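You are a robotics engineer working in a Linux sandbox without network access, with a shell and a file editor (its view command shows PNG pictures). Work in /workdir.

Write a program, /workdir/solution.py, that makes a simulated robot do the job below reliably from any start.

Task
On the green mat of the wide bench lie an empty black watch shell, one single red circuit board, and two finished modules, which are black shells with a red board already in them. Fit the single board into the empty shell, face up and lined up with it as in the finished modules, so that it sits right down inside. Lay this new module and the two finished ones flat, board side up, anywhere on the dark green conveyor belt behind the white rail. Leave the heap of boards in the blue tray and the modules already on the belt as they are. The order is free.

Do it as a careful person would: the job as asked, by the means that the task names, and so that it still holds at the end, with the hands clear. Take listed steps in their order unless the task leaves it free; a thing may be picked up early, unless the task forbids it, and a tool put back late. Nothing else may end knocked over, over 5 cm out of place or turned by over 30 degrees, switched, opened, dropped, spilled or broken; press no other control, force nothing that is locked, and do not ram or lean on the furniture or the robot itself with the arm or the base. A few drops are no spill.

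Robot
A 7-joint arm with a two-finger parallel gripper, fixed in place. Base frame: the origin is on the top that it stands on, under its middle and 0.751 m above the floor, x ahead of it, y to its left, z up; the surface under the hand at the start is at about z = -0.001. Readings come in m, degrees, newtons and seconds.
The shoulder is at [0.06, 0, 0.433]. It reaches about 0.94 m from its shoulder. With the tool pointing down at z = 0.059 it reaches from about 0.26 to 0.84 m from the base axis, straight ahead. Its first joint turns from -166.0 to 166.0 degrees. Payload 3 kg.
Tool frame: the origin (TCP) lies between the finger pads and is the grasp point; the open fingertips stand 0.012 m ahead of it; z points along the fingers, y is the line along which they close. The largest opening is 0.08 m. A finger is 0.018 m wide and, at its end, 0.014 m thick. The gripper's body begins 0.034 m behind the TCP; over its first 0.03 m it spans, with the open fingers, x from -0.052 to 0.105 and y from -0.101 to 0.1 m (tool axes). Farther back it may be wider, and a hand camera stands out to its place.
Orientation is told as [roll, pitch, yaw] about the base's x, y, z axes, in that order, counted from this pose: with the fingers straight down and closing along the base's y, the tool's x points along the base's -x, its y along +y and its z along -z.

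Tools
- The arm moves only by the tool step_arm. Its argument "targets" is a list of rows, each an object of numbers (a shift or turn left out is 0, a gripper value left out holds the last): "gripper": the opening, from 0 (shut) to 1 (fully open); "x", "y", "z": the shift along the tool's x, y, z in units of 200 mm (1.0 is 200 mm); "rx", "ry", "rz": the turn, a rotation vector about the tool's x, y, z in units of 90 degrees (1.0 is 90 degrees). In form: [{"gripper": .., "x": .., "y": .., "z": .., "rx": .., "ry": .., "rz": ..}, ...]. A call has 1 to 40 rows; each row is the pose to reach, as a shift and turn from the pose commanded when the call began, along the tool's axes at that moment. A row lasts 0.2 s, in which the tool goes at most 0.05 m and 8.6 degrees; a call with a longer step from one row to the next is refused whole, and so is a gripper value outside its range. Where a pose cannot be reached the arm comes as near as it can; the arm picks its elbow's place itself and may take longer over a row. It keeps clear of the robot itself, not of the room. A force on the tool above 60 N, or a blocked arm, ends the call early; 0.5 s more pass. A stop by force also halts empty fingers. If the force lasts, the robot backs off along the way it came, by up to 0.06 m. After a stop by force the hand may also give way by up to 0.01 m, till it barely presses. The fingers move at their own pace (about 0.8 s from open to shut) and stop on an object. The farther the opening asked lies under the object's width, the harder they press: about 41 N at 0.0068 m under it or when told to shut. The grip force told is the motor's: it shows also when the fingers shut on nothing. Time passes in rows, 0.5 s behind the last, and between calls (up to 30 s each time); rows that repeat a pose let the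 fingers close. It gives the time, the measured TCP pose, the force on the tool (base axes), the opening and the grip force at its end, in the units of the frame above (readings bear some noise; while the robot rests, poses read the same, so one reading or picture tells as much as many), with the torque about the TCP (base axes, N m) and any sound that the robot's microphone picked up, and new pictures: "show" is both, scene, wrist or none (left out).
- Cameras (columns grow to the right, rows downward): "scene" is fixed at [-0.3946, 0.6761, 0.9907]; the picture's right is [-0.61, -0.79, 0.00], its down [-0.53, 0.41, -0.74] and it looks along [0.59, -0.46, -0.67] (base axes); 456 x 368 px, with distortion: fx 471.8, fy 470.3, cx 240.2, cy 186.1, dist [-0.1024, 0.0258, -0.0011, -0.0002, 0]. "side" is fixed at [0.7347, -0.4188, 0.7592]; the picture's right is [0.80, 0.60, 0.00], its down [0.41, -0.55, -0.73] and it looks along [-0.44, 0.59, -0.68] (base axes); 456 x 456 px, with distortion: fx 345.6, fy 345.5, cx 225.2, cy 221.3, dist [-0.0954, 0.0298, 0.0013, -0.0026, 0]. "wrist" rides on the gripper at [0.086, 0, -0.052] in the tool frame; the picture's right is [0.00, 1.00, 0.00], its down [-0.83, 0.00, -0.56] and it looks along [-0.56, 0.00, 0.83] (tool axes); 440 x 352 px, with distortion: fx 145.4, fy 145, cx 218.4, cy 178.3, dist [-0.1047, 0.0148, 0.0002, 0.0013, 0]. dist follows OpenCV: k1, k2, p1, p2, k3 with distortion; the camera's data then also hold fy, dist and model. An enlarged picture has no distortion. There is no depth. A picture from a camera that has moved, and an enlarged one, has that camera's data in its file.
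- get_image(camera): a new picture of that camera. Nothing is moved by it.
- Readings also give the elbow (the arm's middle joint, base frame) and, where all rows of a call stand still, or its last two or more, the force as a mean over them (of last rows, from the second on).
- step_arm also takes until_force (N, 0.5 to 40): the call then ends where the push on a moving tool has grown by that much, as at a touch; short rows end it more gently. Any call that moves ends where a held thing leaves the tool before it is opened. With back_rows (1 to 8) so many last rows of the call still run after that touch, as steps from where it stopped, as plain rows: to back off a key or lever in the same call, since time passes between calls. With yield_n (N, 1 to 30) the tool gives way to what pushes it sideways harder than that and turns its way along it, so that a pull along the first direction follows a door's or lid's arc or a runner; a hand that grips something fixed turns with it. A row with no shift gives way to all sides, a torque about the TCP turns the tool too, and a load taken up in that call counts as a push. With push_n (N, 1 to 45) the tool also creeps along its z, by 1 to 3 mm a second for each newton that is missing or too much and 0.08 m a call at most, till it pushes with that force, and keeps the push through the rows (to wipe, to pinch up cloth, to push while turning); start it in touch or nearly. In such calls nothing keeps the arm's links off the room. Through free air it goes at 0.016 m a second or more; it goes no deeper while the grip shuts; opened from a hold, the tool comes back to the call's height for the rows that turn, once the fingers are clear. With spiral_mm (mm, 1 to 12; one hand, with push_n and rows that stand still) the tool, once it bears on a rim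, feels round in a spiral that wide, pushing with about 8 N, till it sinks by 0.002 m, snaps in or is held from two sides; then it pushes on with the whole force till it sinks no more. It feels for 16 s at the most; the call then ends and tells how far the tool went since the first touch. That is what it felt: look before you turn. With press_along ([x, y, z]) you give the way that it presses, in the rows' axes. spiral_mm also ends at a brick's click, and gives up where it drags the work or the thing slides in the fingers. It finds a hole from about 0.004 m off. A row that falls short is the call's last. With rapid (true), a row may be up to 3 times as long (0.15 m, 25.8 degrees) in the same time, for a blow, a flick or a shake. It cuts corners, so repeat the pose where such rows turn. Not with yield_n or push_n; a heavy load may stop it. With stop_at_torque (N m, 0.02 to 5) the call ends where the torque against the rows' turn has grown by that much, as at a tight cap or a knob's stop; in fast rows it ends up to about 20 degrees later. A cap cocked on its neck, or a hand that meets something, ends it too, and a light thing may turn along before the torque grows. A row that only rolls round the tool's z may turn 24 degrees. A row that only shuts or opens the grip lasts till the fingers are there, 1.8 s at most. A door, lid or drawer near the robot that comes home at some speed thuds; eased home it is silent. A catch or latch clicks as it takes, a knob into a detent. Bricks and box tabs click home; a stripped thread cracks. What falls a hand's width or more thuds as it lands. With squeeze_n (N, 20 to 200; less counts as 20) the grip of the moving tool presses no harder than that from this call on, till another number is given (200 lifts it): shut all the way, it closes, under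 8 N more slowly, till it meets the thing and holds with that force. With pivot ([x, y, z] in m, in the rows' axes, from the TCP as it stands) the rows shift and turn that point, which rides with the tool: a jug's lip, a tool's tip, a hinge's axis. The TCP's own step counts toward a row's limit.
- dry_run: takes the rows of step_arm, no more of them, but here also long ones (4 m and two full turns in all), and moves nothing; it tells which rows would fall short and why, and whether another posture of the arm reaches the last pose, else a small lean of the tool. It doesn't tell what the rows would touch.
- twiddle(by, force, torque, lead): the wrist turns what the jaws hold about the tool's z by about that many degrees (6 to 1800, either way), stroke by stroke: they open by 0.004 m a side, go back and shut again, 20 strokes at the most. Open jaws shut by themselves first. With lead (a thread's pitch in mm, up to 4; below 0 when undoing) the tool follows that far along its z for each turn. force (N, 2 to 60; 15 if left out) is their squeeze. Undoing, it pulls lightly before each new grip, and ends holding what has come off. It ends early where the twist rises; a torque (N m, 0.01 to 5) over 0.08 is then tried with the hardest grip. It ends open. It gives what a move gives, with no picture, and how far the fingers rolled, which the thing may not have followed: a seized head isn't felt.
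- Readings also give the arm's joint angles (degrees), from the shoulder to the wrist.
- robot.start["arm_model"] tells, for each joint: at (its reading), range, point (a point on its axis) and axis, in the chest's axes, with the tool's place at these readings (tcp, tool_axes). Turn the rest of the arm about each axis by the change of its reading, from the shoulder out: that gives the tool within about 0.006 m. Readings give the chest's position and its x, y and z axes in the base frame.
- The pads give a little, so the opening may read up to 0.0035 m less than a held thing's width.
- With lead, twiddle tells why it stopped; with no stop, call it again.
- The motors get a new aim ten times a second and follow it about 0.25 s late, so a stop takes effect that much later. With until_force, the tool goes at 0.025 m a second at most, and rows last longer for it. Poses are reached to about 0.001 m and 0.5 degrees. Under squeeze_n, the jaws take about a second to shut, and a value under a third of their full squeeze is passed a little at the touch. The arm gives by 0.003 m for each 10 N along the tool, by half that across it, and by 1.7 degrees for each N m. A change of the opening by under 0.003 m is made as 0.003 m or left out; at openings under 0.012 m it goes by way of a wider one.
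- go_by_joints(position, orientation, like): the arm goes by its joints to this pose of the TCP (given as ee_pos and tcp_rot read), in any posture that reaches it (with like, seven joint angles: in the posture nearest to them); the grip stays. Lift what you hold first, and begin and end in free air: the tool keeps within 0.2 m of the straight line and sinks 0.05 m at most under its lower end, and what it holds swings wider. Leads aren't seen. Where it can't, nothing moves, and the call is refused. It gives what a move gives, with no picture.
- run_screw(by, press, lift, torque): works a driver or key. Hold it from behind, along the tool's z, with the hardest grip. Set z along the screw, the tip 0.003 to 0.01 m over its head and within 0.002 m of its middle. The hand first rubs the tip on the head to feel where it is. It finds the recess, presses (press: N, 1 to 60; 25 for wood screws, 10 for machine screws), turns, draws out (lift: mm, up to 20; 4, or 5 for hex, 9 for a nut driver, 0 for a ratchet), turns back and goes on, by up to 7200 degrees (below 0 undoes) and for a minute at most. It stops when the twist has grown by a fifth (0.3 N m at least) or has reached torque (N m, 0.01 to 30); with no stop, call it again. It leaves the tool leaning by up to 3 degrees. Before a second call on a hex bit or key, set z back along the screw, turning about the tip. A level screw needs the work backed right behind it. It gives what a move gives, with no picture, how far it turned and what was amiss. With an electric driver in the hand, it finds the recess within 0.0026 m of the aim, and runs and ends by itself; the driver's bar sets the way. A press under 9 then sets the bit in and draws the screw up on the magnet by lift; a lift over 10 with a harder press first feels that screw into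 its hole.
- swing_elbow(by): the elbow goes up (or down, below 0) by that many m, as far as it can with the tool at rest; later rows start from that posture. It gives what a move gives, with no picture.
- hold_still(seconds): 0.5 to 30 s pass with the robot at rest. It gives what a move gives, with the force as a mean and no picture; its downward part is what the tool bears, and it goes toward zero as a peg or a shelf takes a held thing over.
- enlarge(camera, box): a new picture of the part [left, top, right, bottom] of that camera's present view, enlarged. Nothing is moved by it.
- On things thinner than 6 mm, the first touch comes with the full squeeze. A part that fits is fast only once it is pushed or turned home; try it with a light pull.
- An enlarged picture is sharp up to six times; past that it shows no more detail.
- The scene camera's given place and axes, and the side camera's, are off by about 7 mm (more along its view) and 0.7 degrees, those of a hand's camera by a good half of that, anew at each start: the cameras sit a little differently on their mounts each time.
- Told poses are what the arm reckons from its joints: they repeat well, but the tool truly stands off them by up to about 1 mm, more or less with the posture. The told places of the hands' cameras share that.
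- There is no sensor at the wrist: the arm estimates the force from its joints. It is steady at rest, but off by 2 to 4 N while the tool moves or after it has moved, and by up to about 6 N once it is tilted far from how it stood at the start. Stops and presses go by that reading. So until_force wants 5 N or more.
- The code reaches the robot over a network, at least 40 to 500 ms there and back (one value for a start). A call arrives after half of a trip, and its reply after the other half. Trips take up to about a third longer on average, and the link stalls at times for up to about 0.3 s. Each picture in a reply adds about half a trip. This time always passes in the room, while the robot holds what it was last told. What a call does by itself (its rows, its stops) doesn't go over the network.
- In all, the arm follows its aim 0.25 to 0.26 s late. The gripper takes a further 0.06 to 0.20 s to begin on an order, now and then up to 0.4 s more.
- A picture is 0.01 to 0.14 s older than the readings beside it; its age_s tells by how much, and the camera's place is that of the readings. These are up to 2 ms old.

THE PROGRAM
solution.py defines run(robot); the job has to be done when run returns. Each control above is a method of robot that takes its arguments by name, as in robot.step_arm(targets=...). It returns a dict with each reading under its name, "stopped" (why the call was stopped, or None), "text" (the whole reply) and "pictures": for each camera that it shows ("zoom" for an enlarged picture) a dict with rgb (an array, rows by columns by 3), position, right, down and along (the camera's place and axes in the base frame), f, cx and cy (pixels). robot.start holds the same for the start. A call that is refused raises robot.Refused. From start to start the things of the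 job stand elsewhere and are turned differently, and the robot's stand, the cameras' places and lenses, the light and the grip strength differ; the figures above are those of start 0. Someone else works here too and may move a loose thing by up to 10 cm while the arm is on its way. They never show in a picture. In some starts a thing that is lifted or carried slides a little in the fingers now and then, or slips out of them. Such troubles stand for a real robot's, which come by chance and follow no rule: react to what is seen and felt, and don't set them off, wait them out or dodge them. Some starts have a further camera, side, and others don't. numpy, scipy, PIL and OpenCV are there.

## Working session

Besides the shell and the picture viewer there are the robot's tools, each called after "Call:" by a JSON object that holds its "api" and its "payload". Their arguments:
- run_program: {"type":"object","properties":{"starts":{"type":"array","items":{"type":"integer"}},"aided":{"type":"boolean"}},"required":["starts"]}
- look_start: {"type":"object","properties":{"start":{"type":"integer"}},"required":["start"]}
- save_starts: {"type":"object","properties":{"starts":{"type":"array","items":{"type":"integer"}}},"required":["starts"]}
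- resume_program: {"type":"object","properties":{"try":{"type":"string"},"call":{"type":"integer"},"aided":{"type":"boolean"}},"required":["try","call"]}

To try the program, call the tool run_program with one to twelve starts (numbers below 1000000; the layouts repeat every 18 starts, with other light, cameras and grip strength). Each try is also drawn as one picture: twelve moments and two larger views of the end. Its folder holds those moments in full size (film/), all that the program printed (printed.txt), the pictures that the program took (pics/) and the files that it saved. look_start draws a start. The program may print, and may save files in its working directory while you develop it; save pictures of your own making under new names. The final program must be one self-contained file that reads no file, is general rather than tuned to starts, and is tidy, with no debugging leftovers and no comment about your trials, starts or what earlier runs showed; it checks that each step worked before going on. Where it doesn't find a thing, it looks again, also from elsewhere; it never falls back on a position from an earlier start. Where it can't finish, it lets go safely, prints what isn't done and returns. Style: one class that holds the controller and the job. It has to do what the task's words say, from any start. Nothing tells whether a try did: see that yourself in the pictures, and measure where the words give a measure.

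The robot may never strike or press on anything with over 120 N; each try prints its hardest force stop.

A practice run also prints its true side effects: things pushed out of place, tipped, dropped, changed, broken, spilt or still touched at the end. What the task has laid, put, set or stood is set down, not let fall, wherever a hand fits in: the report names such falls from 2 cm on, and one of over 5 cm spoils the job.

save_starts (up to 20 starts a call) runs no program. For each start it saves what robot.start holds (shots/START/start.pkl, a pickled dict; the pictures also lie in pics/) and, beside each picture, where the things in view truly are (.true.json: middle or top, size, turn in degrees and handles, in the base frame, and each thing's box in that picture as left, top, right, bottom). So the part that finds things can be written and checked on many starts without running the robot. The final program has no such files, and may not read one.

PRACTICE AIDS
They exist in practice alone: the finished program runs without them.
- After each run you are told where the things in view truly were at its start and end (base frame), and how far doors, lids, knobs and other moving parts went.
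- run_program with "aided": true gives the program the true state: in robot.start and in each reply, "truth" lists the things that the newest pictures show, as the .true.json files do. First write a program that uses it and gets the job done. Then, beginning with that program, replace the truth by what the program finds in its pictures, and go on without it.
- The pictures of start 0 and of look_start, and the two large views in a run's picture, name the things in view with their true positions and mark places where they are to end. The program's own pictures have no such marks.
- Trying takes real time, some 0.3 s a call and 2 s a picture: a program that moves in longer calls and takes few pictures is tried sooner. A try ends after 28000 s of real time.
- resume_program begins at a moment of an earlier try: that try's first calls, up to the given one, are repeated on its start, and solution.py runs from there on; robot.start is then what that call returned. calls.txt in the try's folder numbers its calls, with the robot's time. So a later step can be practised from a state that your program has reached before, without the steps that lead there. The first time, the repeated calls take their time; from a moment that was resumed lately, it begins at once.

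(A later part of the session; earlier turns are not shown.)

```bash
cd /workdir && wc -l src/* && cat src/c_job.py
```

```text
  294 src/a_vision.py
  100 src/b_bench.py
   92 src/c_arm0.py
  710 src/c_job.py
   82 src/z_dev.py
 1278 total


# ---------------------------------------------------------------- the job

TOOL_DOWN = np.diag([-1.0, 1.0, -1.0])      # the tool's axes at zero yaw, pitch and roll
TIPS = 0.0127                               # the fingertips stand this far below the TCP
HAND = np.array([(0, 0.07, 0.035), (0, -0.07, 0.035), (-0.075, 0, 0.04), (0.01, 0, 0.045)])
CLEAR_ROWS = 205                            # rows of the wrist picture above the fingers
RIM, SEAT, LOOSE = 0.009, -0.0044, 0.0018   # rim over mat, seated board over rim, loose over mat
HOME = 0.0067                               # fingertips on a seated board are lower than this
LIFT, CARRY = 0.026, 0.038                  # fingertips over the mat, empty and with a part
OVERHEAD = 0.40                             # TCP height that clears all that stands on the mat
SHELF = 0.37                                # the underside of the shelf over the belt
RISE_DEPTH, TURN_DEPTH, LAY_DEPTH = -0.19, -0.11, 0.07    # distances behind the rail's middle
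REACH = 0.755                               # from the first joint's axis, with the tool down
BATTERY_GRIP = np.array([0.0325, 0.0014, -0.0005, 7.3, 0, 0])    # the battery's underside
MODULE_GRIP = np.array([0.0095, 0, -RIM - SEAT, 0, 0, 0])        # clear of the motor
MODULES = 3


class WatchJob:
    """Drives the arm, keeps what is known of the bench, and does the job.

    A step that finds something amiss raises RuntimeError; the job then looks at the mat afresh.
    """

    def __init__(self, robot):
        self.robot = robot
        self.model = robot.start['arm_model']
        self.chest = np.array(robot.start['chest position'])
        self.shoulder = self.chest + self.model['point'][0]
        self.mount, self.scale, self.calibrated = np.zeros(6), 1.0, False
        self.mat = 0.0                      # height, set by touch
        self.rail = None                    # yaw and distance
        self.middle = None                  # of the work
        self.room = None                    # map of the distance from tall things
        self.gap = None                     # map of the distance from things on the belt
        self.held = None                    # the held board's pose in the hand
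        self.source = None                  # where the hand took it
        self.parts = []                     # as last seen from overhead
        self.shell = None                   # the empty shell's last pose
        self.snapped = False                # the board was heard to snap in
        self.fitted = False                 # the loose board is pressed home
        self.laid = 0
        self.tool = np.zeros(6)             # the measured pose; its yaw counts on past half a turn
        self.read(robot.start)
        self.first_tool = self.tool

    # ------------------------------------------------------------ moving

    def read(self, reply):
        roll, pitch, yaw = reply['tcp_rot']
        self.tool = np.r_[reply['ee_pos'], self.tool[3] + wrap(yaw - self.tool[3]), pitch, roll]
        self.joints = np.array(reply['joint angles'], float)
        self.opening = reply['opening']
        self.snapped |= 'snap' in str(reply.get('heard'))
        if self.held is not None and (self.opening < 0.008 or reply['finger_force'] < 3
                                      or 'left the tool' in str(reply['stopped'])):
            self.held = None
            raise RuntimeError('a part slipped out of the fingers')
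        return reply

    def rows(self, poses):
        axes, rows = turn(*self.tool[3:]) @ TOOL_DOWN, []
        for pose in poses:
            spin = Rotation.from_matrix(axes.T @ turn(*pose[3:]) @ TOOL_DOWN).as_rotvec(degrees=True)
            values = np.r_[(pose[:3] - self.tool[:3]) @ axes / 0.2, spin / 90]
            rows.append(dict(zip(('x', 'y', 'z', 'rx', 'ry', 'rz'), map(float, values))))
        return rows

    def step(self, poses, **options):
        """Pass through poses; tells whether the arm got through without a stop."""
        return not self.read(self.robot.step_arm(targets=self.rows(poses), **options))['stopped']

    def line(self, goal, **options):
        """Go straight to a pose, easing in and out."""
        way = goal - self.tool
        pace = 0.04 if self.held is None else 0.025
        count = int(max(np.linalg.norm(way[:3]) / pace, np.linalg.norm(way[3:]) / 7.5)) + 1
        shares = np.cumsum(np.r_[0.5, np.ones(count - 1), 0.5]) / count
        poses = self.tool + np.outer(shares, way)
        for k in range(0, len(poses), 20):
            if not self.step(poses[k:k + 20], **options):
                raise RuntimeError('a move was stopped')

    def nearby(self, pose):
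        """The pose, with its yaw counted from the tool's."""
        return np.r_[pose[:3], self.tool[3] + wrap(pose[3] - self.tool[3]), pose[4:]]

    def settle(self, goal, tolerance=0.0008):
        """Go to a pose close by, and correct for the joints' friction."""
        goal = self.nearby(goal)
        for gain in (1.0, 0.7, 0.7, 0.7):
            error = goal - self.tool
            if max(apart(goal, self.tool), abs(error[2]) - 0.0003) < tolerance and np.abs(error[3:]).max() < 0.6:
                return
            self.line(self.tool + gain * error)
        if apart(goal, self.tool) > tolerance + 0.003:
            raise RuntimeError('a pose is out of reach')

    def cruise(self):
        """The TCP's height for crossing the mat."""
        return self.mat + TIPS + (LIFT if self.held is None else CARRY)

    def rise(self):
        self.settle(np.r_[self.tool[:2], self.cruise(), self.tool[3:]], 0.002)

    def feel_down(self, z):
        """Sink towards a height; tells whether the hand was stopped twice at the same place."""
        stop = np.inf
        for _ in range(6):
            count = int(np.clip((self.tool[2] - z) / 0.002 + 2, 2, 40))
            heights = np.linspace(self.tool[2], z, count)[1:]
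            if self.step([np.r_[self.tool[:2], h, self.tool[3:]] for h in heights], until_force=6):
                return False
            if stop - self.tool[2] < 0.0006:
                break
            stop = self.tool[2]
        return True

    def jaws(self, width):
        self.read(self.robot.step_arm(targets=[{'gripper': min(width / 0.08, 1.0)}] * 2, squeeze_n=35))

    def bearing(self, point):
        x, y = point[:2] - self.shoulder[:2]
        return np.degrees(np.arctan2(y, x))

    def on_bench(self, along, depth):
        """The point so far along the rail and behind it."""
        return turn(self.rail[0])[:2, :2] @ [along, self.rail[1] + depth]

    def along(self, points):
        return points[..., :2] @ turn(self.rail[0])[:2, 0]

    def depth(self, points):
        return points[..., :2] @ turn(self.rail[0])[:2, 1] - self.rail[1]

    def grid(self):
        return level_grid(0, TICKS, TICKS, self.mat)

    def open_spot(self, near, depth=TURN_DEPTH):
        """The nearest place where the hand and wrist have room to turn."""
        grid = self.grid()
        radius = apart(grid, self.shoulder)
        lack = np.max([0.18 - self.room, self.depth(grid) - depth, 0.36 - radius, radius - 0.68], axis=0)
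        cost = apart(grid, near) + 5 * np.maximum(lack, 0)
        return grid.reshape(-1, 3)[cost.argmin(), :2]

    def leeway(self, pose):
        """How far the hand at a pose stays from tall things and from the ends of its reach."""
        centres = pose[:2] + HAND[:, :2] @ turn(pose[3])[:2, :2].T
        radius = apart(pose, self.shoulder)
        return min((look_up(self.room, centres) - HAND[:, 2]).min(),
                   3 * (REACH + 0.01 - radius), radius - 0.2, 0.03)

    def unwound(self, goal):
        """The pose, with its yaw counted so that the wrist can turn to it."""
        centre = self.bearing(goal) + 50
        if abs(self.nearby(goal)[3] - centre) < 185:
            return self.nearby(goal)
        return np.r_[goal[:3], centre + wrap(goal[3] - centre), goal[4:]]

    def in_reach(self, pose):
        """Whether the arm can bring the fingertips down to the mat at a pose."""
        goal = level(pose, self.mat + TIPS, self.unwound(pose)[3])
        via = level(self.open_spot(goal), self.cruise(), goal[3])
        path = np.vstack([np.linspace(self.tool, via, 33)[1:], np.linspace(via, goal, 9)[1:]])
        return 'would fall short' not in self.robot.dry_run(targets=self.rows(path))

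    def easiest(self, poses):
        """Of poses that serve alike, one in reach, with the most leeway and the least twist."""
        poses = sorted(poses, key=lambda p: 2e-5 * abs(wrap(p[3] - self.bearing(p) - 30)) - self.leeway(p))
        return next((p for p in poses if self.leeway(p) > -0.02 and self.in_reach(p)), poses[0])

    def pose_elbow(self, goal):
        """Swing the elbow so that the wrist and forearm will clear the furniture at the goal."""
        def posture(pose, roll):
            return solve_joints(self.model, self.joints, pose[:3] - self.chest,
                                turn(*pose[3:]) @ TOOL_DOWN, roll)

        def clearance(roll):
            joints = posture(goal, roll)
            if joints is None:
                return -1.0
            centres, radii = forearm_balls(self.model, joints)
            centres = centres + self.chest
            before, below = -0.01 - self.depth(centres), self.mat + SHELF - centres[:, 2]
            shelf = np.where(np.minimum(before, below) > 0, np.hypot(before, below),
                             np.maximum(before, below))
            return min((shelf - radii).min(), (look_up(self.room, centres) - radii)[:2].min(), 0.04)

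        now = self.joints[4]
        if clearance(now) > 0.035:
            return
        roll = max(range(-60, 61, 15), key=lambda r: clearance(r) - 1e-4 * abs(r))
        here = self.tool
        for share in np.linspace(0, 1, round(abs(roll - now) / 25) + 1)[1:]:
            joints = posture(here, now + share * (roll - now))
            if joints is not None:
                self.read(self.robot.go_by_joints(
                    position=here[:3].tolist(), orientation=wrap(here[:2:-1]).tolist(),
                    like=joints.tolist()))

    def travel(self, goal):
        """Cross the mat at the height of travel; large turns are made where there is room."""
        goal = self.unwound(goal)
        far = apart(goal, self.tool) > 0.07 or abs(goal[3] - self.tool[3]) > 25
        if far or self.tool[2] < goal[2] - 0.005:
            self.rise()
        if far:
            self.creep(level(self.open_spot(self.tool), self.cruise(), self.tool[3]))
            self.creep(level(self.open_spot(goal), self.cruise(), goal[3]))
            self.pose_elbow(goal)
        self.creep(goal)

    def creep(self, goal):
        """Go straight to a pose; slowly and by feel if the way is tight."""
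        if np.abs((goal - self.tool) / [MM, MM, MM, 0.5, 0.5, 0.5]).max() > 3:
            tight = min(map(self.leeway, np.linspace(self.tool, goal, 12))) < 0.01
            self.line(goal, **({'until_force': 12} if tight else {}))

    # ------------------------------------------------------------ looking

    def wide_view(self, camera, picture):
        view = remount(picture, self.mount if camera == 'wrist' else np.zeros(6))
        view['scenery'] = picture['rgb'].astype(np.float32)
        if camera == 'wrist':
            view['scenery'][CLEAR_ROWS:] = np.nan
        view['channels'] = channels(view['scenery'])
        return view

    def look(self, camera='wrist'):
        return self.wide_view(camera, self.robot.get_image(camera=camera)['pictures'][camera])

    def zoom(self, centre, radius):
        """An enlarged wrist view of a level disc."""
        first = remount(self.robot.start['pictures']['wrist'], self.mount)
        ring = centre[:3] + radius * np.array([turn(a)[:, 0] for a in range(0, 360, 30)])
        in_hand = (ring - self.tool[:3]) @ turn(*self.tool[3:])
        pixels = project(first, self.first_tool[:3] + in_hand @ turn(*self.first_tool[3:]).T)
        size = np.array(first['rgb'].shape[1::-1])
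        low, high = np.clip([pixels.min(axis=0), pixels.max(axis=0)], 0, size)
        half = size * max(((high - low) / size).max(), 1 / 6) / 2
        middle = np.clip((low + high) / 2, half, size - half)
        reply = self.robot.enlarge(camera='wrist', box=[int(x) for x in np.r_[middle - half, middle + half]])
        view = remount(reply['pictures']['zoom'], self.mount)
        view['channels'] = channels(view['rgb'])
        return view

    def identify(self, view, spot, radius):
        """The loose board, empty shell or module that a view shows within radius of a spot."""
        centre = np.r_[spot[:2], self.mat + RIM * self.scale]
        as_shell, shell = search(view, EMPTY_SHELL, centre, radius, self.scale)
        if as_shell > 0.42 and not shows_red(view, shell):
            return SimpleNamespace(kind='shell', pose=shell, view=view)
        as_board, board = search(view, BOARD, centre - [0, 0, 0.006], radius, self.scale)
        if as_board < 0.22 or not shows_red(view, board):
            return None
        framed = search(view, SHELL, board[:3] - [0, 0, SEAT], 0.003, self.scale, [board[3]])[0]
        return SimpleNamespace(kind='module' if framed > 0.52 else 'board', pose=board, view=view)

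    def measure(self, spot):
        """Identify the part at a spot close under the camera and fit its pose, or give None."""
        radius = 0.018 if self.calibrated else 0.026
        picture = self.zoom(np.r_[spot[:2], self.mat + RIM], radius + 0.025)
        best, found = 0.5, None
        for shift in [0] if self.calibrated else np.arange(-0.02, 0.021, 0.005):
            part = self.identify(remount(picture, self.mount + [0, 0, shift, 0, 0, 0]), spot, radius)
            if part is not None:
                model, tilt = (SHELL, 0.5) if part.kind == 'shell' else (BOARD, 4)
                part.pose, agree, part.edges = fit(part.view, model, part.pose, self.scale,
                                                   [0.004, 0.004, 0.004, 6, tilt, tilt])
                if agree > best:
                    best, found = agree, part
        if found is not None and found.kind != 'shell':
            found.kind = 'module' if self.in_shell(found.view, found.pose) else 'board'
        return found

    def in_shell(self, view, board):
        """Whether a board lies inside a shell, lined up with it."""
        shell = self.shell_under(view, board, compose(board, np.array([0, 0, -0.9 * SEAT, 0, 0, 0])))
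        return shell is not None and apart(shell, board) < 0.0018 and abs(wrap(shell[3] - board[3])) < 4

    def viewpoint(self, pose, yaw, beyond=0.033):
        """A pose of the hand that has a part between the camera and the fingers."""
        return level(pose[:2] + beyond * turn(yaw)[:2, 0], self.mat + TIPS + LIFT, yaw)

    def visit(self, part):
        """Go to a part and measure it, from other sides too if need be."""
< truncated lines 297-421 >
...-0.15, -40)):
            if self.all_found(parts):
                break
            self.scan(self.overhead(shift, twist), parts)
            if self.laid >= MODULES:
                break
        return parts

    def come_down(self, parts):
        """From overhead to the height of travel; the first time, feel for the mat."""
        spots = [self.open_spot(self.middle + 0.08 * turn(a)[:2, 0], RISE_DEPTH) for a in range(0, 360, 30)]
        spot = max(spots, key=lambda s: min(apart(s, part.pose) for part in parts))
        self.jaws(0.034)
        self.line(level(spot, OVERHEAD, self.bearing(spot)))
        self.line(level(spot, self.mat + TIPS + LIFT + 0.01, self.tool[3]))
        if not self.calibrated:
            if not self.feel_down(self.mat + TIPS - 0.03):
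                raise RuntimeError('the mat was not felt')
            self.mat = self.tool[2] - TIPS
        self.rise()

    # ------------------------------------------------------------ handling

    def grip_on(self, pose, loose):
        """Where the fingertips go to take the loose board by its battery, or a module by its shell."""
        offset = BATTERY_GRIP if loose else MODULE_GRIP
        grip = compose(pose, np.r_[offset[:3] * self.scale, offset[3:]])
        return level(grip, grip[2], grip[3])

    def take(self, pose, loose):
        """Grip and lift the loose board or a module."""
        grip, width = self.grip_on(pose, loose), 0.016 if loose else 0.033
        if not loose and abs(wrap(grip[3] - self.tool[3])) > 90:
            grip[3] += 180
        self.jaws(width * self.scale + 0.014)
        self.travel(level(grip, self.mat + TIPS + LIFT, grip[3]))
        self.settle(level(grip, grip[2] + TIPS + 0.014, grip[3]))
        again = self.board_at(pose)
        if again is None or apart(again, pose) > 0.003:
            raise RuntimeError('the part has moved')
        touched = self.feel_down(grip[2] + TIPS - 0.005)
        if touched and self.tool[2] - TIPS > grip[2] + 0.003:
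            raise RuntimeError('something is in the way beside the part')
        bottom = self.tool[2] if touched else -1.0
        self.settle(level(grip, max(bottom + 0.0007, grip[2] + TIPS - 0.001), grip[3]), 0.0005)
        self.jaws(0.0)
        if abs(self.opening - width * self.scale) > 0.004:
            raise RuntimeError('the fingers missed the part')
        self.held, self.source = relative(self.tool, pose), self.tool
        self.rise()
        self.check_hold(must_see=loose)

    def board_at(self, pose, view=None):
        """The exact pose of a board that ought to be about at a pose, or None."""
        view = view or self.zoom(pose, 0.036)
        rough = search(view, BOARD, pose[:3], 0.012, self.scale, pose[3] + np.arange(-28, 29, 4))[1]
        slack = [0.004, 0.004, 0.004, 6, 8, 4]
        fits = [fit(view, BOARD, guess, self.scale, slack) for guess in (pose, np.r_[rough[:4], pose[4:]])]
        found, agree, _ = max(fits, key=lambda result: result[1])
        return found if agree > 0.45 else None

    def check_hold(self, view=None, must_see=True):
        """See how the part sits between the fingers now; gives its board's pose."""
        pose = self.board_at(compose(self.tool, self.held), view)
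        if pose is not None:
            self.held = relative(self.tool, pose)
        elif must_see:
            raise RuntimeError('the part is not in the hand as it should be')
        return pose

    def carrying(self, pose):
        """The tool's pose that brings the held board to a pose."""
        tool = compose(pose, relative(self.held, np.zeros(6)))
        if np.abs(tool[4:]).max() > 14:
            raise RuntimeError('the part hangs askew in the fingers')
        return tool

    def set_down(self):
        """Lower what is held till it stands, let go and rise."""
        if not self.feel_down(self.mat + TIPS - 0.014, 8):
            raise RuntimeError('nothing was felt under the part')
        self.release()

    def release(self):
        self.held = None
        self.jaws(self.opening + 0.01)
        self.rise()

    def let_go(self):
        """After trouble: put a part that is still held back where it was, and free the hand."""
        if self.held is not None:
            try:
                self.travel(level(self.source, self.mat + TIPS + LIFT, self.source[3]))
            except (RuntimeError, self.robot.Refused) as trouble:
                print(f'Setting the part down here: {trouble}.')
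            self.feel_down(self.mat + TIPS - 0.014, 8)
        if self.tool[2] < self.mat + 0.1:
            self.release()

    # ------------------------------------------------------------ the steps

    def find_shell(self):
        """With the board in the hand, go beside the empty shell and measure it."""
        for attempt in range(4):
            above = level(self.shell, self.mat + LIFT, self.shell[3])
            poses = [self.carrying(compose(above, np.array([x, y, 0, 0, 0, 0])))
                     for x, y in ((0.045, 0), (0.01, 0.045), (0.01, -0.052))]
            poses.sort(key=lambda p: max(self.depth(p), 0) - self.leeway(p))
            self.travel(poses[attempt % 2])
            self.check_hold()
            part = self.measure(self.shell)
            if part is not None and part.kind == 'shell':
                self.shell = level(part.pose, part.pose[2], part.pose[3])
                return
            self.look_around()
        raise RuntimeError('the empty shell cannot be measured')

    def look_around(self):
        """Search the mat round the shell's last place, turning the hand over it."""
        for twist in (None, 0, 90, 180, -90):
            if twist is not None:
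                pose = level(self.shell, self.mat + TIPS + LIFT, self.bearing(self.shell) + twist)
                if self.leeway(pose) < 0:
                    continue
                self.travel(pose)
            centre = np.r_[self.shell[:2], self.mat + RIM * self.scale]
            score, pose = search(self.look(), FLOOR, centre, 0.13, self.scale, range(0, 360, 6))
            part = self.identify(self.zoom(pose, 0.04), pose, 0.015) if score > 0.4 else None
            if part is not None and part.kind == 'shell':
                self.shell = part.pose
                return
        raise RuntimeError('the empty shell is not where it was')

    def shell_under(self, view, board, guess):
        """The pose of the shell that a board partly hides, or None."""
        corners = np.c_[BOARD_OUTLINE * MM * self.scale, np.zeros(len(BOARD_OUTLINE))]
        hidden = project(view, board[:3] + corners @ turn(*board[3:]).T).astype(np.float32)
        rough = search(view, SHELL, guess[:3], 0.006, self.scale, guess[3] + np.arange(-12, 13, 3))[1]
        slack = [0.003, 0.003, 0.0005, 5, 0.3, 0.3]
        fits = [fit(view, SHELL, start, self.scale, slack, hidden) for start in (guess, rough)]
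        pose, agree, _ = max(fits, key=lambda result: result[1])
        return pose if agree > 0.6 else None

    def line_up(self):
        """Bring the held board just over the shell's opening, by what the camera shows of both."""
        for height in (0.008, 0.003, 0.003, 0.003, 0.003):
            target = level(self.shell, self.shell[2] + height, self.shell[3])
            self.settle(self.carrying(target), height / 8)
            view = self.zoom(self.shell, 0.034)
            board = self.check_hold(view)
            shell = self.shell_under(view, board, self.shell)
            if shell is None:
                return False
            self.shell = level(shell, self.shell[2], shell[3])
            off = relative(self.shell, board)
            if height < 0.005 and np.abs(off[:2]).max() < 0.0005 and abs(off[3]) < 1:
                break
        return True

    def insert(self):
        """Lower the held board into the shell, and let go of it there."""
        for _ in range(3):
            self.find_shell()
            self.travel(self.carrying(level(self.shell, self.mat + LIFT, self.shell[3])))
            for _ in range(3):
                if not self.line_up():
                    break
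                self.feel_down(self.tool[2] - 0.012)
                if self.snapped or self.check_hold()[2] < self.shell[2] - 0.0012:
                    self.release()
                    return
                self.line(self.tool + [0, 0, 0.007, 0, 0, 0])
        raise RuntimeError('the board does not go into the shell')

    def press(self, module):
        """Push a module's board home with the shut fingertips, no harder than it takes."""
        self.jaws(0.0)
        pose = self.easiest([self.viewpoint(module.pose, module.pose[3] + a, 0) for a in (90, -90)])
        self.travel(self.viewpoint(module.pose, pose[3], 0.02))
        board = self.board_at(module.pose)
        if board is None or apart(board, module.pose) > 0.003:
            raise RuntimeError('the new module has moved')
        self.settle(pose, 0.002)
        self.settle(level(pose, board[2] + TIPS + 0.007, pose[3]), 0.0005)
        if not self.feel_down(board[2] + TIPS - 0.005):
            raise RuntimeError('the board was not felt')
        touch = self.tool
        for force, deeper in ((22, 0), (33, 0), (45, 0), (0, 0.0015), (0, 0.0015)):
            aim = np.r_[touch[:2] if force else self.tool[:2], self.tool[2] - deeper, touch[3:]]
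            moved = self.step([aim] * 8, **({'push_n': force} if force else {}))
            self.fitted = self.snapped or self.tool[2] - TIPS - self.mat < HOME * self.scale
            if not moved or self.snapped or (self.fitted and touch[2] - self.tool[2] > 0.0012):
                break
        self.rise()
        self.jaws(0.047)
        if not self.fitted:
            raise RuntimeError('the board does not go right down in the shell')

    def complete(self, part):
        """Make a finished module of a part, as far as it is not one yet."""
        shells = [other.pose for other in self.parts if other.kind == 'shell']
        at_shell = self.shell is not None and apart(self.shell, part.pose) < 0.03
        if part.kind == 'board' and (shells or not self.fitted):
            if not shells and not at_shell:
                raise RuntimeError('the empty shell is not to be seen')
            self.shell, self.fitted, at_shell = (shells + [self.shell])[0], False, True
            self.take(part.pose, loose=True)
            self.snapped = False
            self.insert()
            self.parts = [other for other in self.parts if other.kind != 'shell']
            part = self.visit(SimpleNamespace(kind='module', pose=self.shell))
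        if part.kind == 'shell' or (part.kind == 'board' and not self.fitted):
            raise RuntimeError('the board is not in its shell')
        proud = part.pose[2] - self.mat > (RIM + SEAT) * self.scale + 0.0008
        if self.shell is not None and not self.fitted and (at_shell or proud):
            self.press(part)
            part = self.visit(part)
            if part.kind != 'module':
                self.fitted = False
                raise RuntimeError('the pressed board is not lined up with its shell')
        return part

    def belt_place(self):
        """A free place on the belt for the held module's board, straight across the rail."""
        yaw = self.rail[0] + 90 + 180 * round(self.held[3] / 180)
        depth = LAY_DEPTH + (0.018 if abs(self.held[3]) > 90 else 0)
        places = [level(self.on_bench(self.along(self.middle) + shift, depth), self.mat + CARRY, yaw)
                  for shift in np.arange(-0.3, 0.3, 0.005)]
        others = [part.pose for part in self.parts if apart(part.pose, self.source) > 0.025]

        def merit(place):
            gap = min(look_up(self.gap, place), 0.045, *(apart(place, p) - 0.028 for p in others))
            return 3 * gap + self.leeway(self.carrying(place)) - 0.03 * apart(place, self.middle)

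        return max(places, key=merit)

    def on_belt(self, module):
        """Whether a module lies flat behind the rail, with its battery and motor."""
        ends = np.array([(-20, -17, 0), (-20, 17, 0), (-6, 28, 0), (20, 17, 0), (20, -17, 0), (43, 3, 0)])
        depths = self.depth(module.pose[:3] + ends * MM * self.scale @ turn(module.pose[3]).T)
        return depths.min() > 0.03 and np.abs(module.pose[4:]).max() < 8

    def deliver(self, module):
        """Lay a module on the belt, unless it lies there already."""
        if not self.on_belt(module):
            self.take(module.pose, loose=False)
            place = self.belt_place()
            self.travel(self.carrying(place))
            self.check_hold(must_see=False)
            self.settle(self.carrying(level(place, self.mat + 0.018, place[3])), 0.002)
            self.set_down()
            module = self.measure(place)
            if module is None or module.kind == 'shell' or not self.on_belt(module):
                raise RuntimeError('the module is not seen lying flat on the belt')
        self.gap = np.minimum(self.gap, np.maximum(apart(self.grid(), module.pose) - 0.028, 0))
        self.laid += 1

    def work(self, postponed):
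        """Do all that can be done with the parts found; the first so many of them come last."""
        self.come_down(self.parts)
        if not self.calibrated:
            parts = sorted(self.parts, key=lambda p: apart(p.pose, self.open_spot(p.pose))
                           + 0.03 * (p.kind != 'board'))
            self.calibrate(parts[postponed % len(parts)])
        parts = sorted((part for part in self.parts if part.kind != 'shell'),
                       key=lambda p: (p.kind != 'board', -self.depth(p.pose)))
        for part in np.roll(parts, -postponed):
            self.deliver(self.complete(self.visit(part)))

    def run(self):
        troubles = []                       # how many modules had been laid at each
        try:
            self.find_bench()
            while troubles.count(self.laid) < 8:
                try:
                    self.parts = self.survey()
                    if not self.parts:
                        break
                    laid = self.laid
                    self.work(troubles.count(laid) // 2)
                    if self.laid == laid:
                        raise RuntimeError('a part is missing')
                except (RuntimeError, self.robot.Refused) as trouble:
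                    print(f'Looking again: {trouble}.')
                    troubles.append(self.laid)
                    self.let_go()
        except (RuntimeError, self.robot.Refused) as trouble:
            print(f'Stopping: {trouble}.')
        if not self.fitted:
            print('Not done: the loose board was not seen to sit right down in the shell.')
        if self.laid < MODULES or self.parts:
            print(f'Not done: {self.laid} of {MODULES} modules are laid on the belt, and '
                  f'{len(self.parts)} parts were last seen off it.')


def run(robot):
    WatchJob(robot).run()
```

```bash
cd /workdir && cat src/a_vision.py
```

```text
"""Fit the loose board into the empty watch shell and lay all three modules on the belt.

Lengths are in metres and angles in degrees unless a name or comment says otherwise.
A part's pose is [x, y, z, yaw, pitch, roll]; its x axis points to the battery end.
"""
from types import SimpleNamespace

import cv2
import numpy as np
from scipy import ndimage
from scipy.optimize import least_squares
from scipy.spatial.transform import Rotation

MM = 0.001
SWELL = 0.3                                 # how far (mm) blur may shift an outline
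RED, DARK, YELLOW = range(3)                # colour channels, see channels()


# ---------------------------------------------------------------- the parts' shapes

def contour(corners, channel, sign, levels, spacing, use):
    """Edge samples along an anticlockwise polygon (mm).

    levels holds three (outward growth, height) pairs, of which the one that looks outermost
    makes the edge; sign is 1 if the channel is higher inside; use is for 'search' and 'fit'.
    """
    ring = np.vstack([corners, corners[:1]]).astype(float)
    steps = np.diff(ring, axis=0)
    ends = np.r_[0, np.cumsum(np.linalg.norm(steps, axis=1))]
    count = round(ends[-1] / spacing)
    samples = []
    for s in (np.arange(count) + 0.5) * ends[-1] / count:
        k = np.searchsorted(ends, s) - 1
        along = steps[k] / np.linalg.norm(steps[k])
        xy, normal = ring[k] + (s - ends[k]) * along, np.array([along[1], -along[0]])
        samples.append(([np.r_[xy + grow * normal, z] * MM for grow, z in levels],
                        np.r_[normal, 0], channel, sign, 'search' in use, 'fit' in use))
    return samples


def box(x, y, half_x, half_y, radius=0.0):
    """Corners of a rectangle with rounded corners; a disc if the radius is its half size."""
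    corners = []
    for k, (sx, sy) in enumerate([(1, 1), (-1, 1), (-1, -1), (1, -1)]):
        for a in np.radians(90 * k + np.linspace(0, 90, 7 if radius else 1)):
            corners.append((x + sx * (half_x - radius) + radius * np.cos(a),
                            y + sy * (half_y - radius) + radius * np.sin(a)))
    return np.array(corners)


def shape(*contours):
    names = ('points', 'normal', 'channel', 'sign', 'search', 'fit')
    return dict(zip(names, map(np.array, zip(*sum(contours, [])))))


def join(first, second):
    return {key: np.concatenate([first[key], second[key]]) for key in first}


def flat(z):
    return (0, z), (0, z), (0, z)


def raised(z):
    return (0, z), (0, 0), (0, 0)


# Shell: origin in the middle of the rim's top. Brass pins, outer wall, display, orange tab.
PINS = np.array([(x, y, 0) for x in (-16.27, 16.27) for y in (-13.25, 13.25)]) * MM
SHELL = shape(
    contour(box(0, 0, 18.55, 15.45, 6.3), DARK, 1, ((0, -0.2), (0.95, -3.0), (0.95, -6.5)),
            2.0, 'search fit'))
FLOOR = shape(
    contour(box(0, 0, 13.4, 10.5), DARK, -1, flat(-5.8), 4.0, 'search'),
    contour(box(-8.6, 0, 3.9, 6.05), YELLOW, 1, flat(-5.7), 1.5, 'search'))
EMPTY_SHELL = join(SHELL, FLOOR)
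# Board: origin in the middle of the red face. Outline, rings, chip, plugs, bead, battery, motor.
BOARD_OUTLINE = np.array([(15.8, 12.8), (-11.2, 12.8), (-15.8, 8.2), (-15.8, -12.8), (15.8, -12.8)])
BOARD = shape(
    contour(BOARD_OUTLINE, RED, 1, ((0, 0), (0, -0.6), (0, -0.6)), 1.6, 'search fit'),
    contour(box(-13.4, -10.1, 1.4, 1.4, 1.4), RED, -1, flat(0), 1.1, 'fit'),
    contour(box(12.2, 10.3, 1.4, 1.4, 1.4), RED, -1, flat(0), 1.1, 'fit'),
    contour(box(-2.0, 1.8, 2.6, 2.6), RED, -1, raised(0.9), 1.3, 'search fit'),
    contour(box(-12.6, -0.6, 1.3, 5.8), RED, -1, raised(1.4), 1.8, 'search fit'),
    contour(box(-1.6, -4.7, 7.9, 1.8), RED, -1, flat(1.2), 3.0, 'search'),
    contour(np.array([(21.1, 8.1), (23.1, -7.9), (28.4, -7.2), (26.4, 8.8)]),
            YELLOW, 1, flat(1.7), 2.5, 'search'),
    contour(box(-6.0, 23.3, 4.0, 4.0, 4.0), DARK, 1, flat(4.5), 3.0, 'search'))


# ---------------------------------------------------------------- geometry

def wrap(angle):
    return (angle + 180.0) % 360.0 - 180.0


def turn(yaw, pitch=0.0, roll=0.0):
    return Rotation.from_euler('ZYX', [yaw, pitch, roll], degrees=True).as_matrix()


def angles(matrix):
    return Rotation.from_matrix(matrix).as_euler('ZYX', degrees=True)


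def compose(frame, pose):
    """A pose given in a frame, told in the base frame."""
    axes = turn(*frame[3:])
    return np.r_[frame[:3] + axes @ pose[:3], angles(axes @ turn(*pose[3:]))]


def relative(frame, pose):
    """A pose given in the base frame, told in a frame."""
    axes = turn(*frame[3:])
    return np.r_[(pose[:3] - frame[:3]) @ axes, angles(axes.T @ turn(*pose[3:]))]


def level(xy, z, yaw):
    return np.r_[xy[:2], z, yaw, 0.0, 0.0]


def apart(a, b):
    """Distance in plan."""
    return np.linalg.norm(a[..., :2] - b[..., :2], axis=-1)


def remount(picture, error):
    """The picture with its camera shifted and turned by error (camera axes, m and rad)."""
    axes = np.column_stack([picture['right'], picture['down'], picture['along']])
    return dict(picture, eye=picture['position'] + axes @ error[:3],
                axes=axes @ Rotation.from_rotvec(error[3:6]).as_matrix())


def project(view, points):
    """Pixels of points; those that the lens cannot show land far outside the picture."""
    local = (np.asarray(points) - view['eye']) @ view['axes']
    x, y = (local[..., k] / np.maximum(local[..., 2], 1e-4) for k in (0, 1))
    k1, k2, p1, p2, k3 = view.get('dist', np.zeros(5))
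    r2 = x * x + y * y
    radial = 1 + r2 * (k1 + r2 * (k2 + r2 * k3))
    u = view['f'] * (x * radial + 2 * p1 * x * y + p2 * (r2 + 2 * x * x)) + view['cx']
    v = view.get('fy', view['f']) * (y * radial + 2 * p2 * x * y + p1 * (r2 + 2 * y * y))
    return np.where((r2 < 6)[..., None], np.stack([u, v + view['cy']], -1), -1e4)


def sample(view, image, points):
    """The image's values at a two-dimensional array of points; NaN where it does not show them."""
    pixels = project(view, points).astype(np.float32)
    return cv2.remap(image, pixels, None, cv2.INTER_LINEAR, borderValue=[np.nan] * 3)


def channels(rgb):
    """Redness, blackness and yellowness, each scaled so that a clear edge is a step of about 1."""
    r, g, b = np.moveaxis(rgb.astype(np.float32), -1, 0)
    light = np.clip(0.35 * cv2.GaussianBlur(r, (0, 0), 6), 14, 40)
    red = ((r + b) / 2 - g) / light
    return np.dstack([red, np.minimum(red, 0) - np.log(g + 10) / 0.4, (np.minimum(r, g) - b) / 35])


# ---------------------------------------------------------------- finding a part in a picture

def facing(view, model, pose, scale):
    """Each edge sample's outermost point, and how steeply its side faces away from the camera."""
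    eye = turn(*pose[3:]).T @ (view['eye'] - pose[:3])
    rays = model['points'][:, 0] * scale - eye
    away = np.sum(rays * model['normal'], axis=1) / np.abs(rays[:, 2])
    reach = (np.sum(model['points'] * model['normal'][:, None], axis=2)
             + model['points'][:, :, 2] * away[:, None])
    return model['points'][np.arange(len(away)), reach.argmax(axis=1)], away


def search(view, model, centre, radius, scale, yaws=range(0, 360, 4)):
    """Slide and turn the model over a level plane through centre; gives (score, pose)."""
    half, margin = round(radius / MM), 42
    ticks = np.arange(-2 * (half + margin), 2 * (half + margin) + 1) * MM / 2
    grid = np.stack([*np.meshgrid(ticks, ticks), np.zeros((len(ticks),) * 2)], -1) + centre
    plan = cv2.GaussianBlur(sample(view, view['channels'], grid), (5, 5), 1.2)
    steps = []
    for a in np.radians(np.arange(0, 360, 15)):
        inner, outer = (cv2.warpAffine(plan, np.float32([[1, 0, d * np.cos(a)], [0, 1, d * np.sin(a)]]),
                                       plan.shape[:2])[::2, ::2] for d in (2, -2))
        steps.append(np.ascontiguousarray(np.moveaxis(np.nan_to_num(np.tanh(inner - outer)), -1, 0)))
    slope = (centre - view['eye'])[:2] / (view['eye'][2] - centre[2])
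    used, best = model['search'], (-1.0, None)
    for yaw in yaws:
        points = facing(view, model, np.r_[centre, yaw, 0, 0], scale)[0][used] @ turn(yaw).T * scale
        cells = np.round((points[:, :2] + points[:, 2:] * slope) / MM).astype(int) + margin
        normals = model['normal'][used] @ turn(yaw).T
        ways = np.round(np.degrees(np.arctan2(normals[:, 1], normals[:, 0])) / 15).astype(int) % 24
        total = np.zeros((2 * half + 1,) * 2, np.float32)
        for (i, j), way, channel, sign in zip(np.clip(cells, 0, 2 * margin), ways,
                                              model['channel'][used], model['sign'][used]):
            total += sign * steps[way][channel, j:j + 2 * half + 1, i:i + 2 * half + 1]
        j, i = np.unravel_index(total.argmax(), total.shape)
        if total[j, i] / used.sum() > best[0]:
            best = total[j, i] / used.sum(), np.r_[centre + [(i - half) * MM, (j - half) * MM, 0], yaw, 0, 0]
    return best


def shows_red(view, pose):
    """Whether more of a part's middle is reddish than the orange tab of an empty shell."""
    middle = np.stack(np.meshgrid(np.arange(-11, 12), np.arange(-9, 10), 0), -1)[:, :, 0] * MM
    red, green, _ = sample(view, view['rgb'].astype(np.float32), pose[:3] + middle @ turn(pose[3]).T).T
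    return np.mean(red - green > 0.1 * (red + 30)) > 0.35


def uncovered(view, points, hidden):
    """Which points lie outside a polygon of the picture, if there is one."""
    return np.array([hidden is None or cv2.pointPolygonTest(hidden, tuple(pixel), True) < -4
                     for pixel in project(view, points)])


def find_pins(view, pose, scale, reach, hidden):
    """Where the picture has a shell's pins; each counts as eight edges that cross in its middle."""
    axes, step = turn(*pose[3:]), 0.08 * MM
    ticks = np.arange(-round(reach / step) - 25, round(reach / step) + 26) * step
    patch = np.stack(np.meshgrid(ticks, ticks, 0), -1)[:, :, 0] @ axes.T
    nearness = np.maximum(1 - np.sum(patch ** 2, axis=2) / (reach + MM) ** 2, 0)
    world = PINS * scale @ axes.T + pose[:3]
    visible = uncovered(view, world, hidden)
    found = visible.copy()
    for k in np.flatnonzero(visible):
        brass = np.nan_to_num(sample(view, view['channels'], world[k] + patch)[..., YELLOW])
        spot = cv2.GaussianBlur(brass, (0, 0), 6) - cv2.GaussianBlur(brass, (0, 0), 12)
        merit = spot * (spot == ndimage.maximum_filter(spot, 5)) * nearness
        found[k] = merit.max() > 0.06
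        world[k] += patch.reshape(-1, 3)[merit.argmax()]
    picks = np.repeat(np.flatnonzero(found), 8)
    return dict(points=PINS[picks], tangents=np.eye(3)[np.arange(len(picks)) % 2],
                pixels=project(view, world)[picks], outer=picks < 0), 8 * visible.sum()


def find_edges(view, model, pose, scale, reach, hidden):
    """Where the picture has the model's edges, within reach of where the pose puts them."""
    points, away = facing(view, model, pose, scale)
    walled = model['points'][:, 0, 2] > model['points'][:, 1, 2]
    outer = walled & (np.abs(points[:, :2]).max(axis=1) > 0.008)
    used = model['fit'] & ~(outer & (away < -0.2))
    axes, normals, points = turn(*pose[3:]), model['normal'][used], points[used]
    tangents = np.cross([0, 0, 1], normals)
    world = points * scale @ axes.T + pose[:3]
    step = 0.08 * MM
    offsets = np.arange(-round(reach / step) - 8, round(reach / step) + 9) * step
    lines = world[:, None] + offsets[:, None] * (normals @ axes.T)[:, None]
    profile = sum(sample(view, view['channels'], lines + side * (tangents @ axes.T)[:, None])
                  for side in (-0.15 * MM, 0, 0.15 * MM)) / 3
    profile = profile[np.arange(len(points)), :, model['channel'][used]] * model['sign'][used, None]
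    visible = np.isfinite(profile).all(axis=1) & uncovered(view, world, hidden)
    fall = -5.0 * ndimage.gaussian_filter1d(np.nan_to_num(profile), 2.0, axis=1, order=1)
    peak = (fall[:, 8:-8] >= fall[:, 7:-9]) & (fall[:, 8:-8] > fall[:, 9:-7])
    merit = np.tanh(fall[:, 8:-8]) * peak * (1 - 0.5 * (offsets[8:-8] / reach) ** 2)
    k = merit.argmax(axis=1) + 8
    before, top, after = (fall[np.arange(len(k)), k + d] for d in (-1, 0, 1))
    found = visible & (merit.max(axis=1) > 0.15)
    shift = offsets[k] + step * (after - before) / np.maximum(2 * (2 * top - before - after), 1e-6)
    pixels = project(view, world + shift[:, None] * (normals @ axes.T))
    return dict(points=points[found], tangents=tangents[found], pixels=pixels[found],
                outer=outer[used][found]), max(visible.sum(), used.sum() / 3)


def misfit(view, edges, pose, scale, swell):
    """How far (mm) each found edge lies from the model's; blur makes the outline swell (mm)."""
    axes = turn(*pose[3:])
    world = edges['points'] * scale @ axes.T + pose[:3]
    here = project(view, world)
    way = project(view, world + MM * edges['tangents'] @ axes.T) - here
    off = edges['pixels'] - here
    across = (way[:, 0] * off[:, 1] - way[:, 1] * off[:, 0]) / (np.linalg.norm(way, axis=1) + 1e-9)
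    return across * ((world - view['eye']) @ view['axes'][:, 2]) / view['f'] / MM - swell * edges['outer']


def soften(residuals, width):
    """Residuals in units of width, such that least squares all but ignores the large ones."""
    return np.sign(residuals) * np.sqrt(np.log1p((residuals / width) ** 2))


def fit(view, model, guess, scale, slack, hidden=None):
    """Refine a pose; slack is how far each of its numbers may stray from the guess.

    Gives the pose, the share of the visible edges that agree with it, and those edges.
    """
    pose, slack, x = np.array(guess, float), np.array(slack, float), np.zeros(7)
    grain = max(0.1, 0.6 * np.linalg.norm(pose[:3] - view['eye']) / view['f'] / MM)
    for reach in (2.0, 1.4, 0.9, 0.6, 0.4):
        edges, expected = find_edges(view, model, pose, scale, max(reach, 2 * grain) * MM, hidden)
        if model is SHELL:
            pins, more = find_pins(view, pose, scale, reach * MM, hidden)
            edges, expected = join(edges, pins), expected + more
        width = max(reach ** 2 / 3, grain)
        x = least_squares(
            lambda x: np.r_[soften(misfit(view, edges, guess + slack * x[:6], scale, SWELL * x[6]), width), x],
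            x, ftol=1e-4, max_nfev=15).x
        pose = guess + slack * x[:6]
    agree = np.abs(misfit(view, edges, pose, scale, SWELL * x[6])) < 2.5 * grain
    return pose, agree.sum() / expected, {key: edges[key][agree] for key in edges}
```

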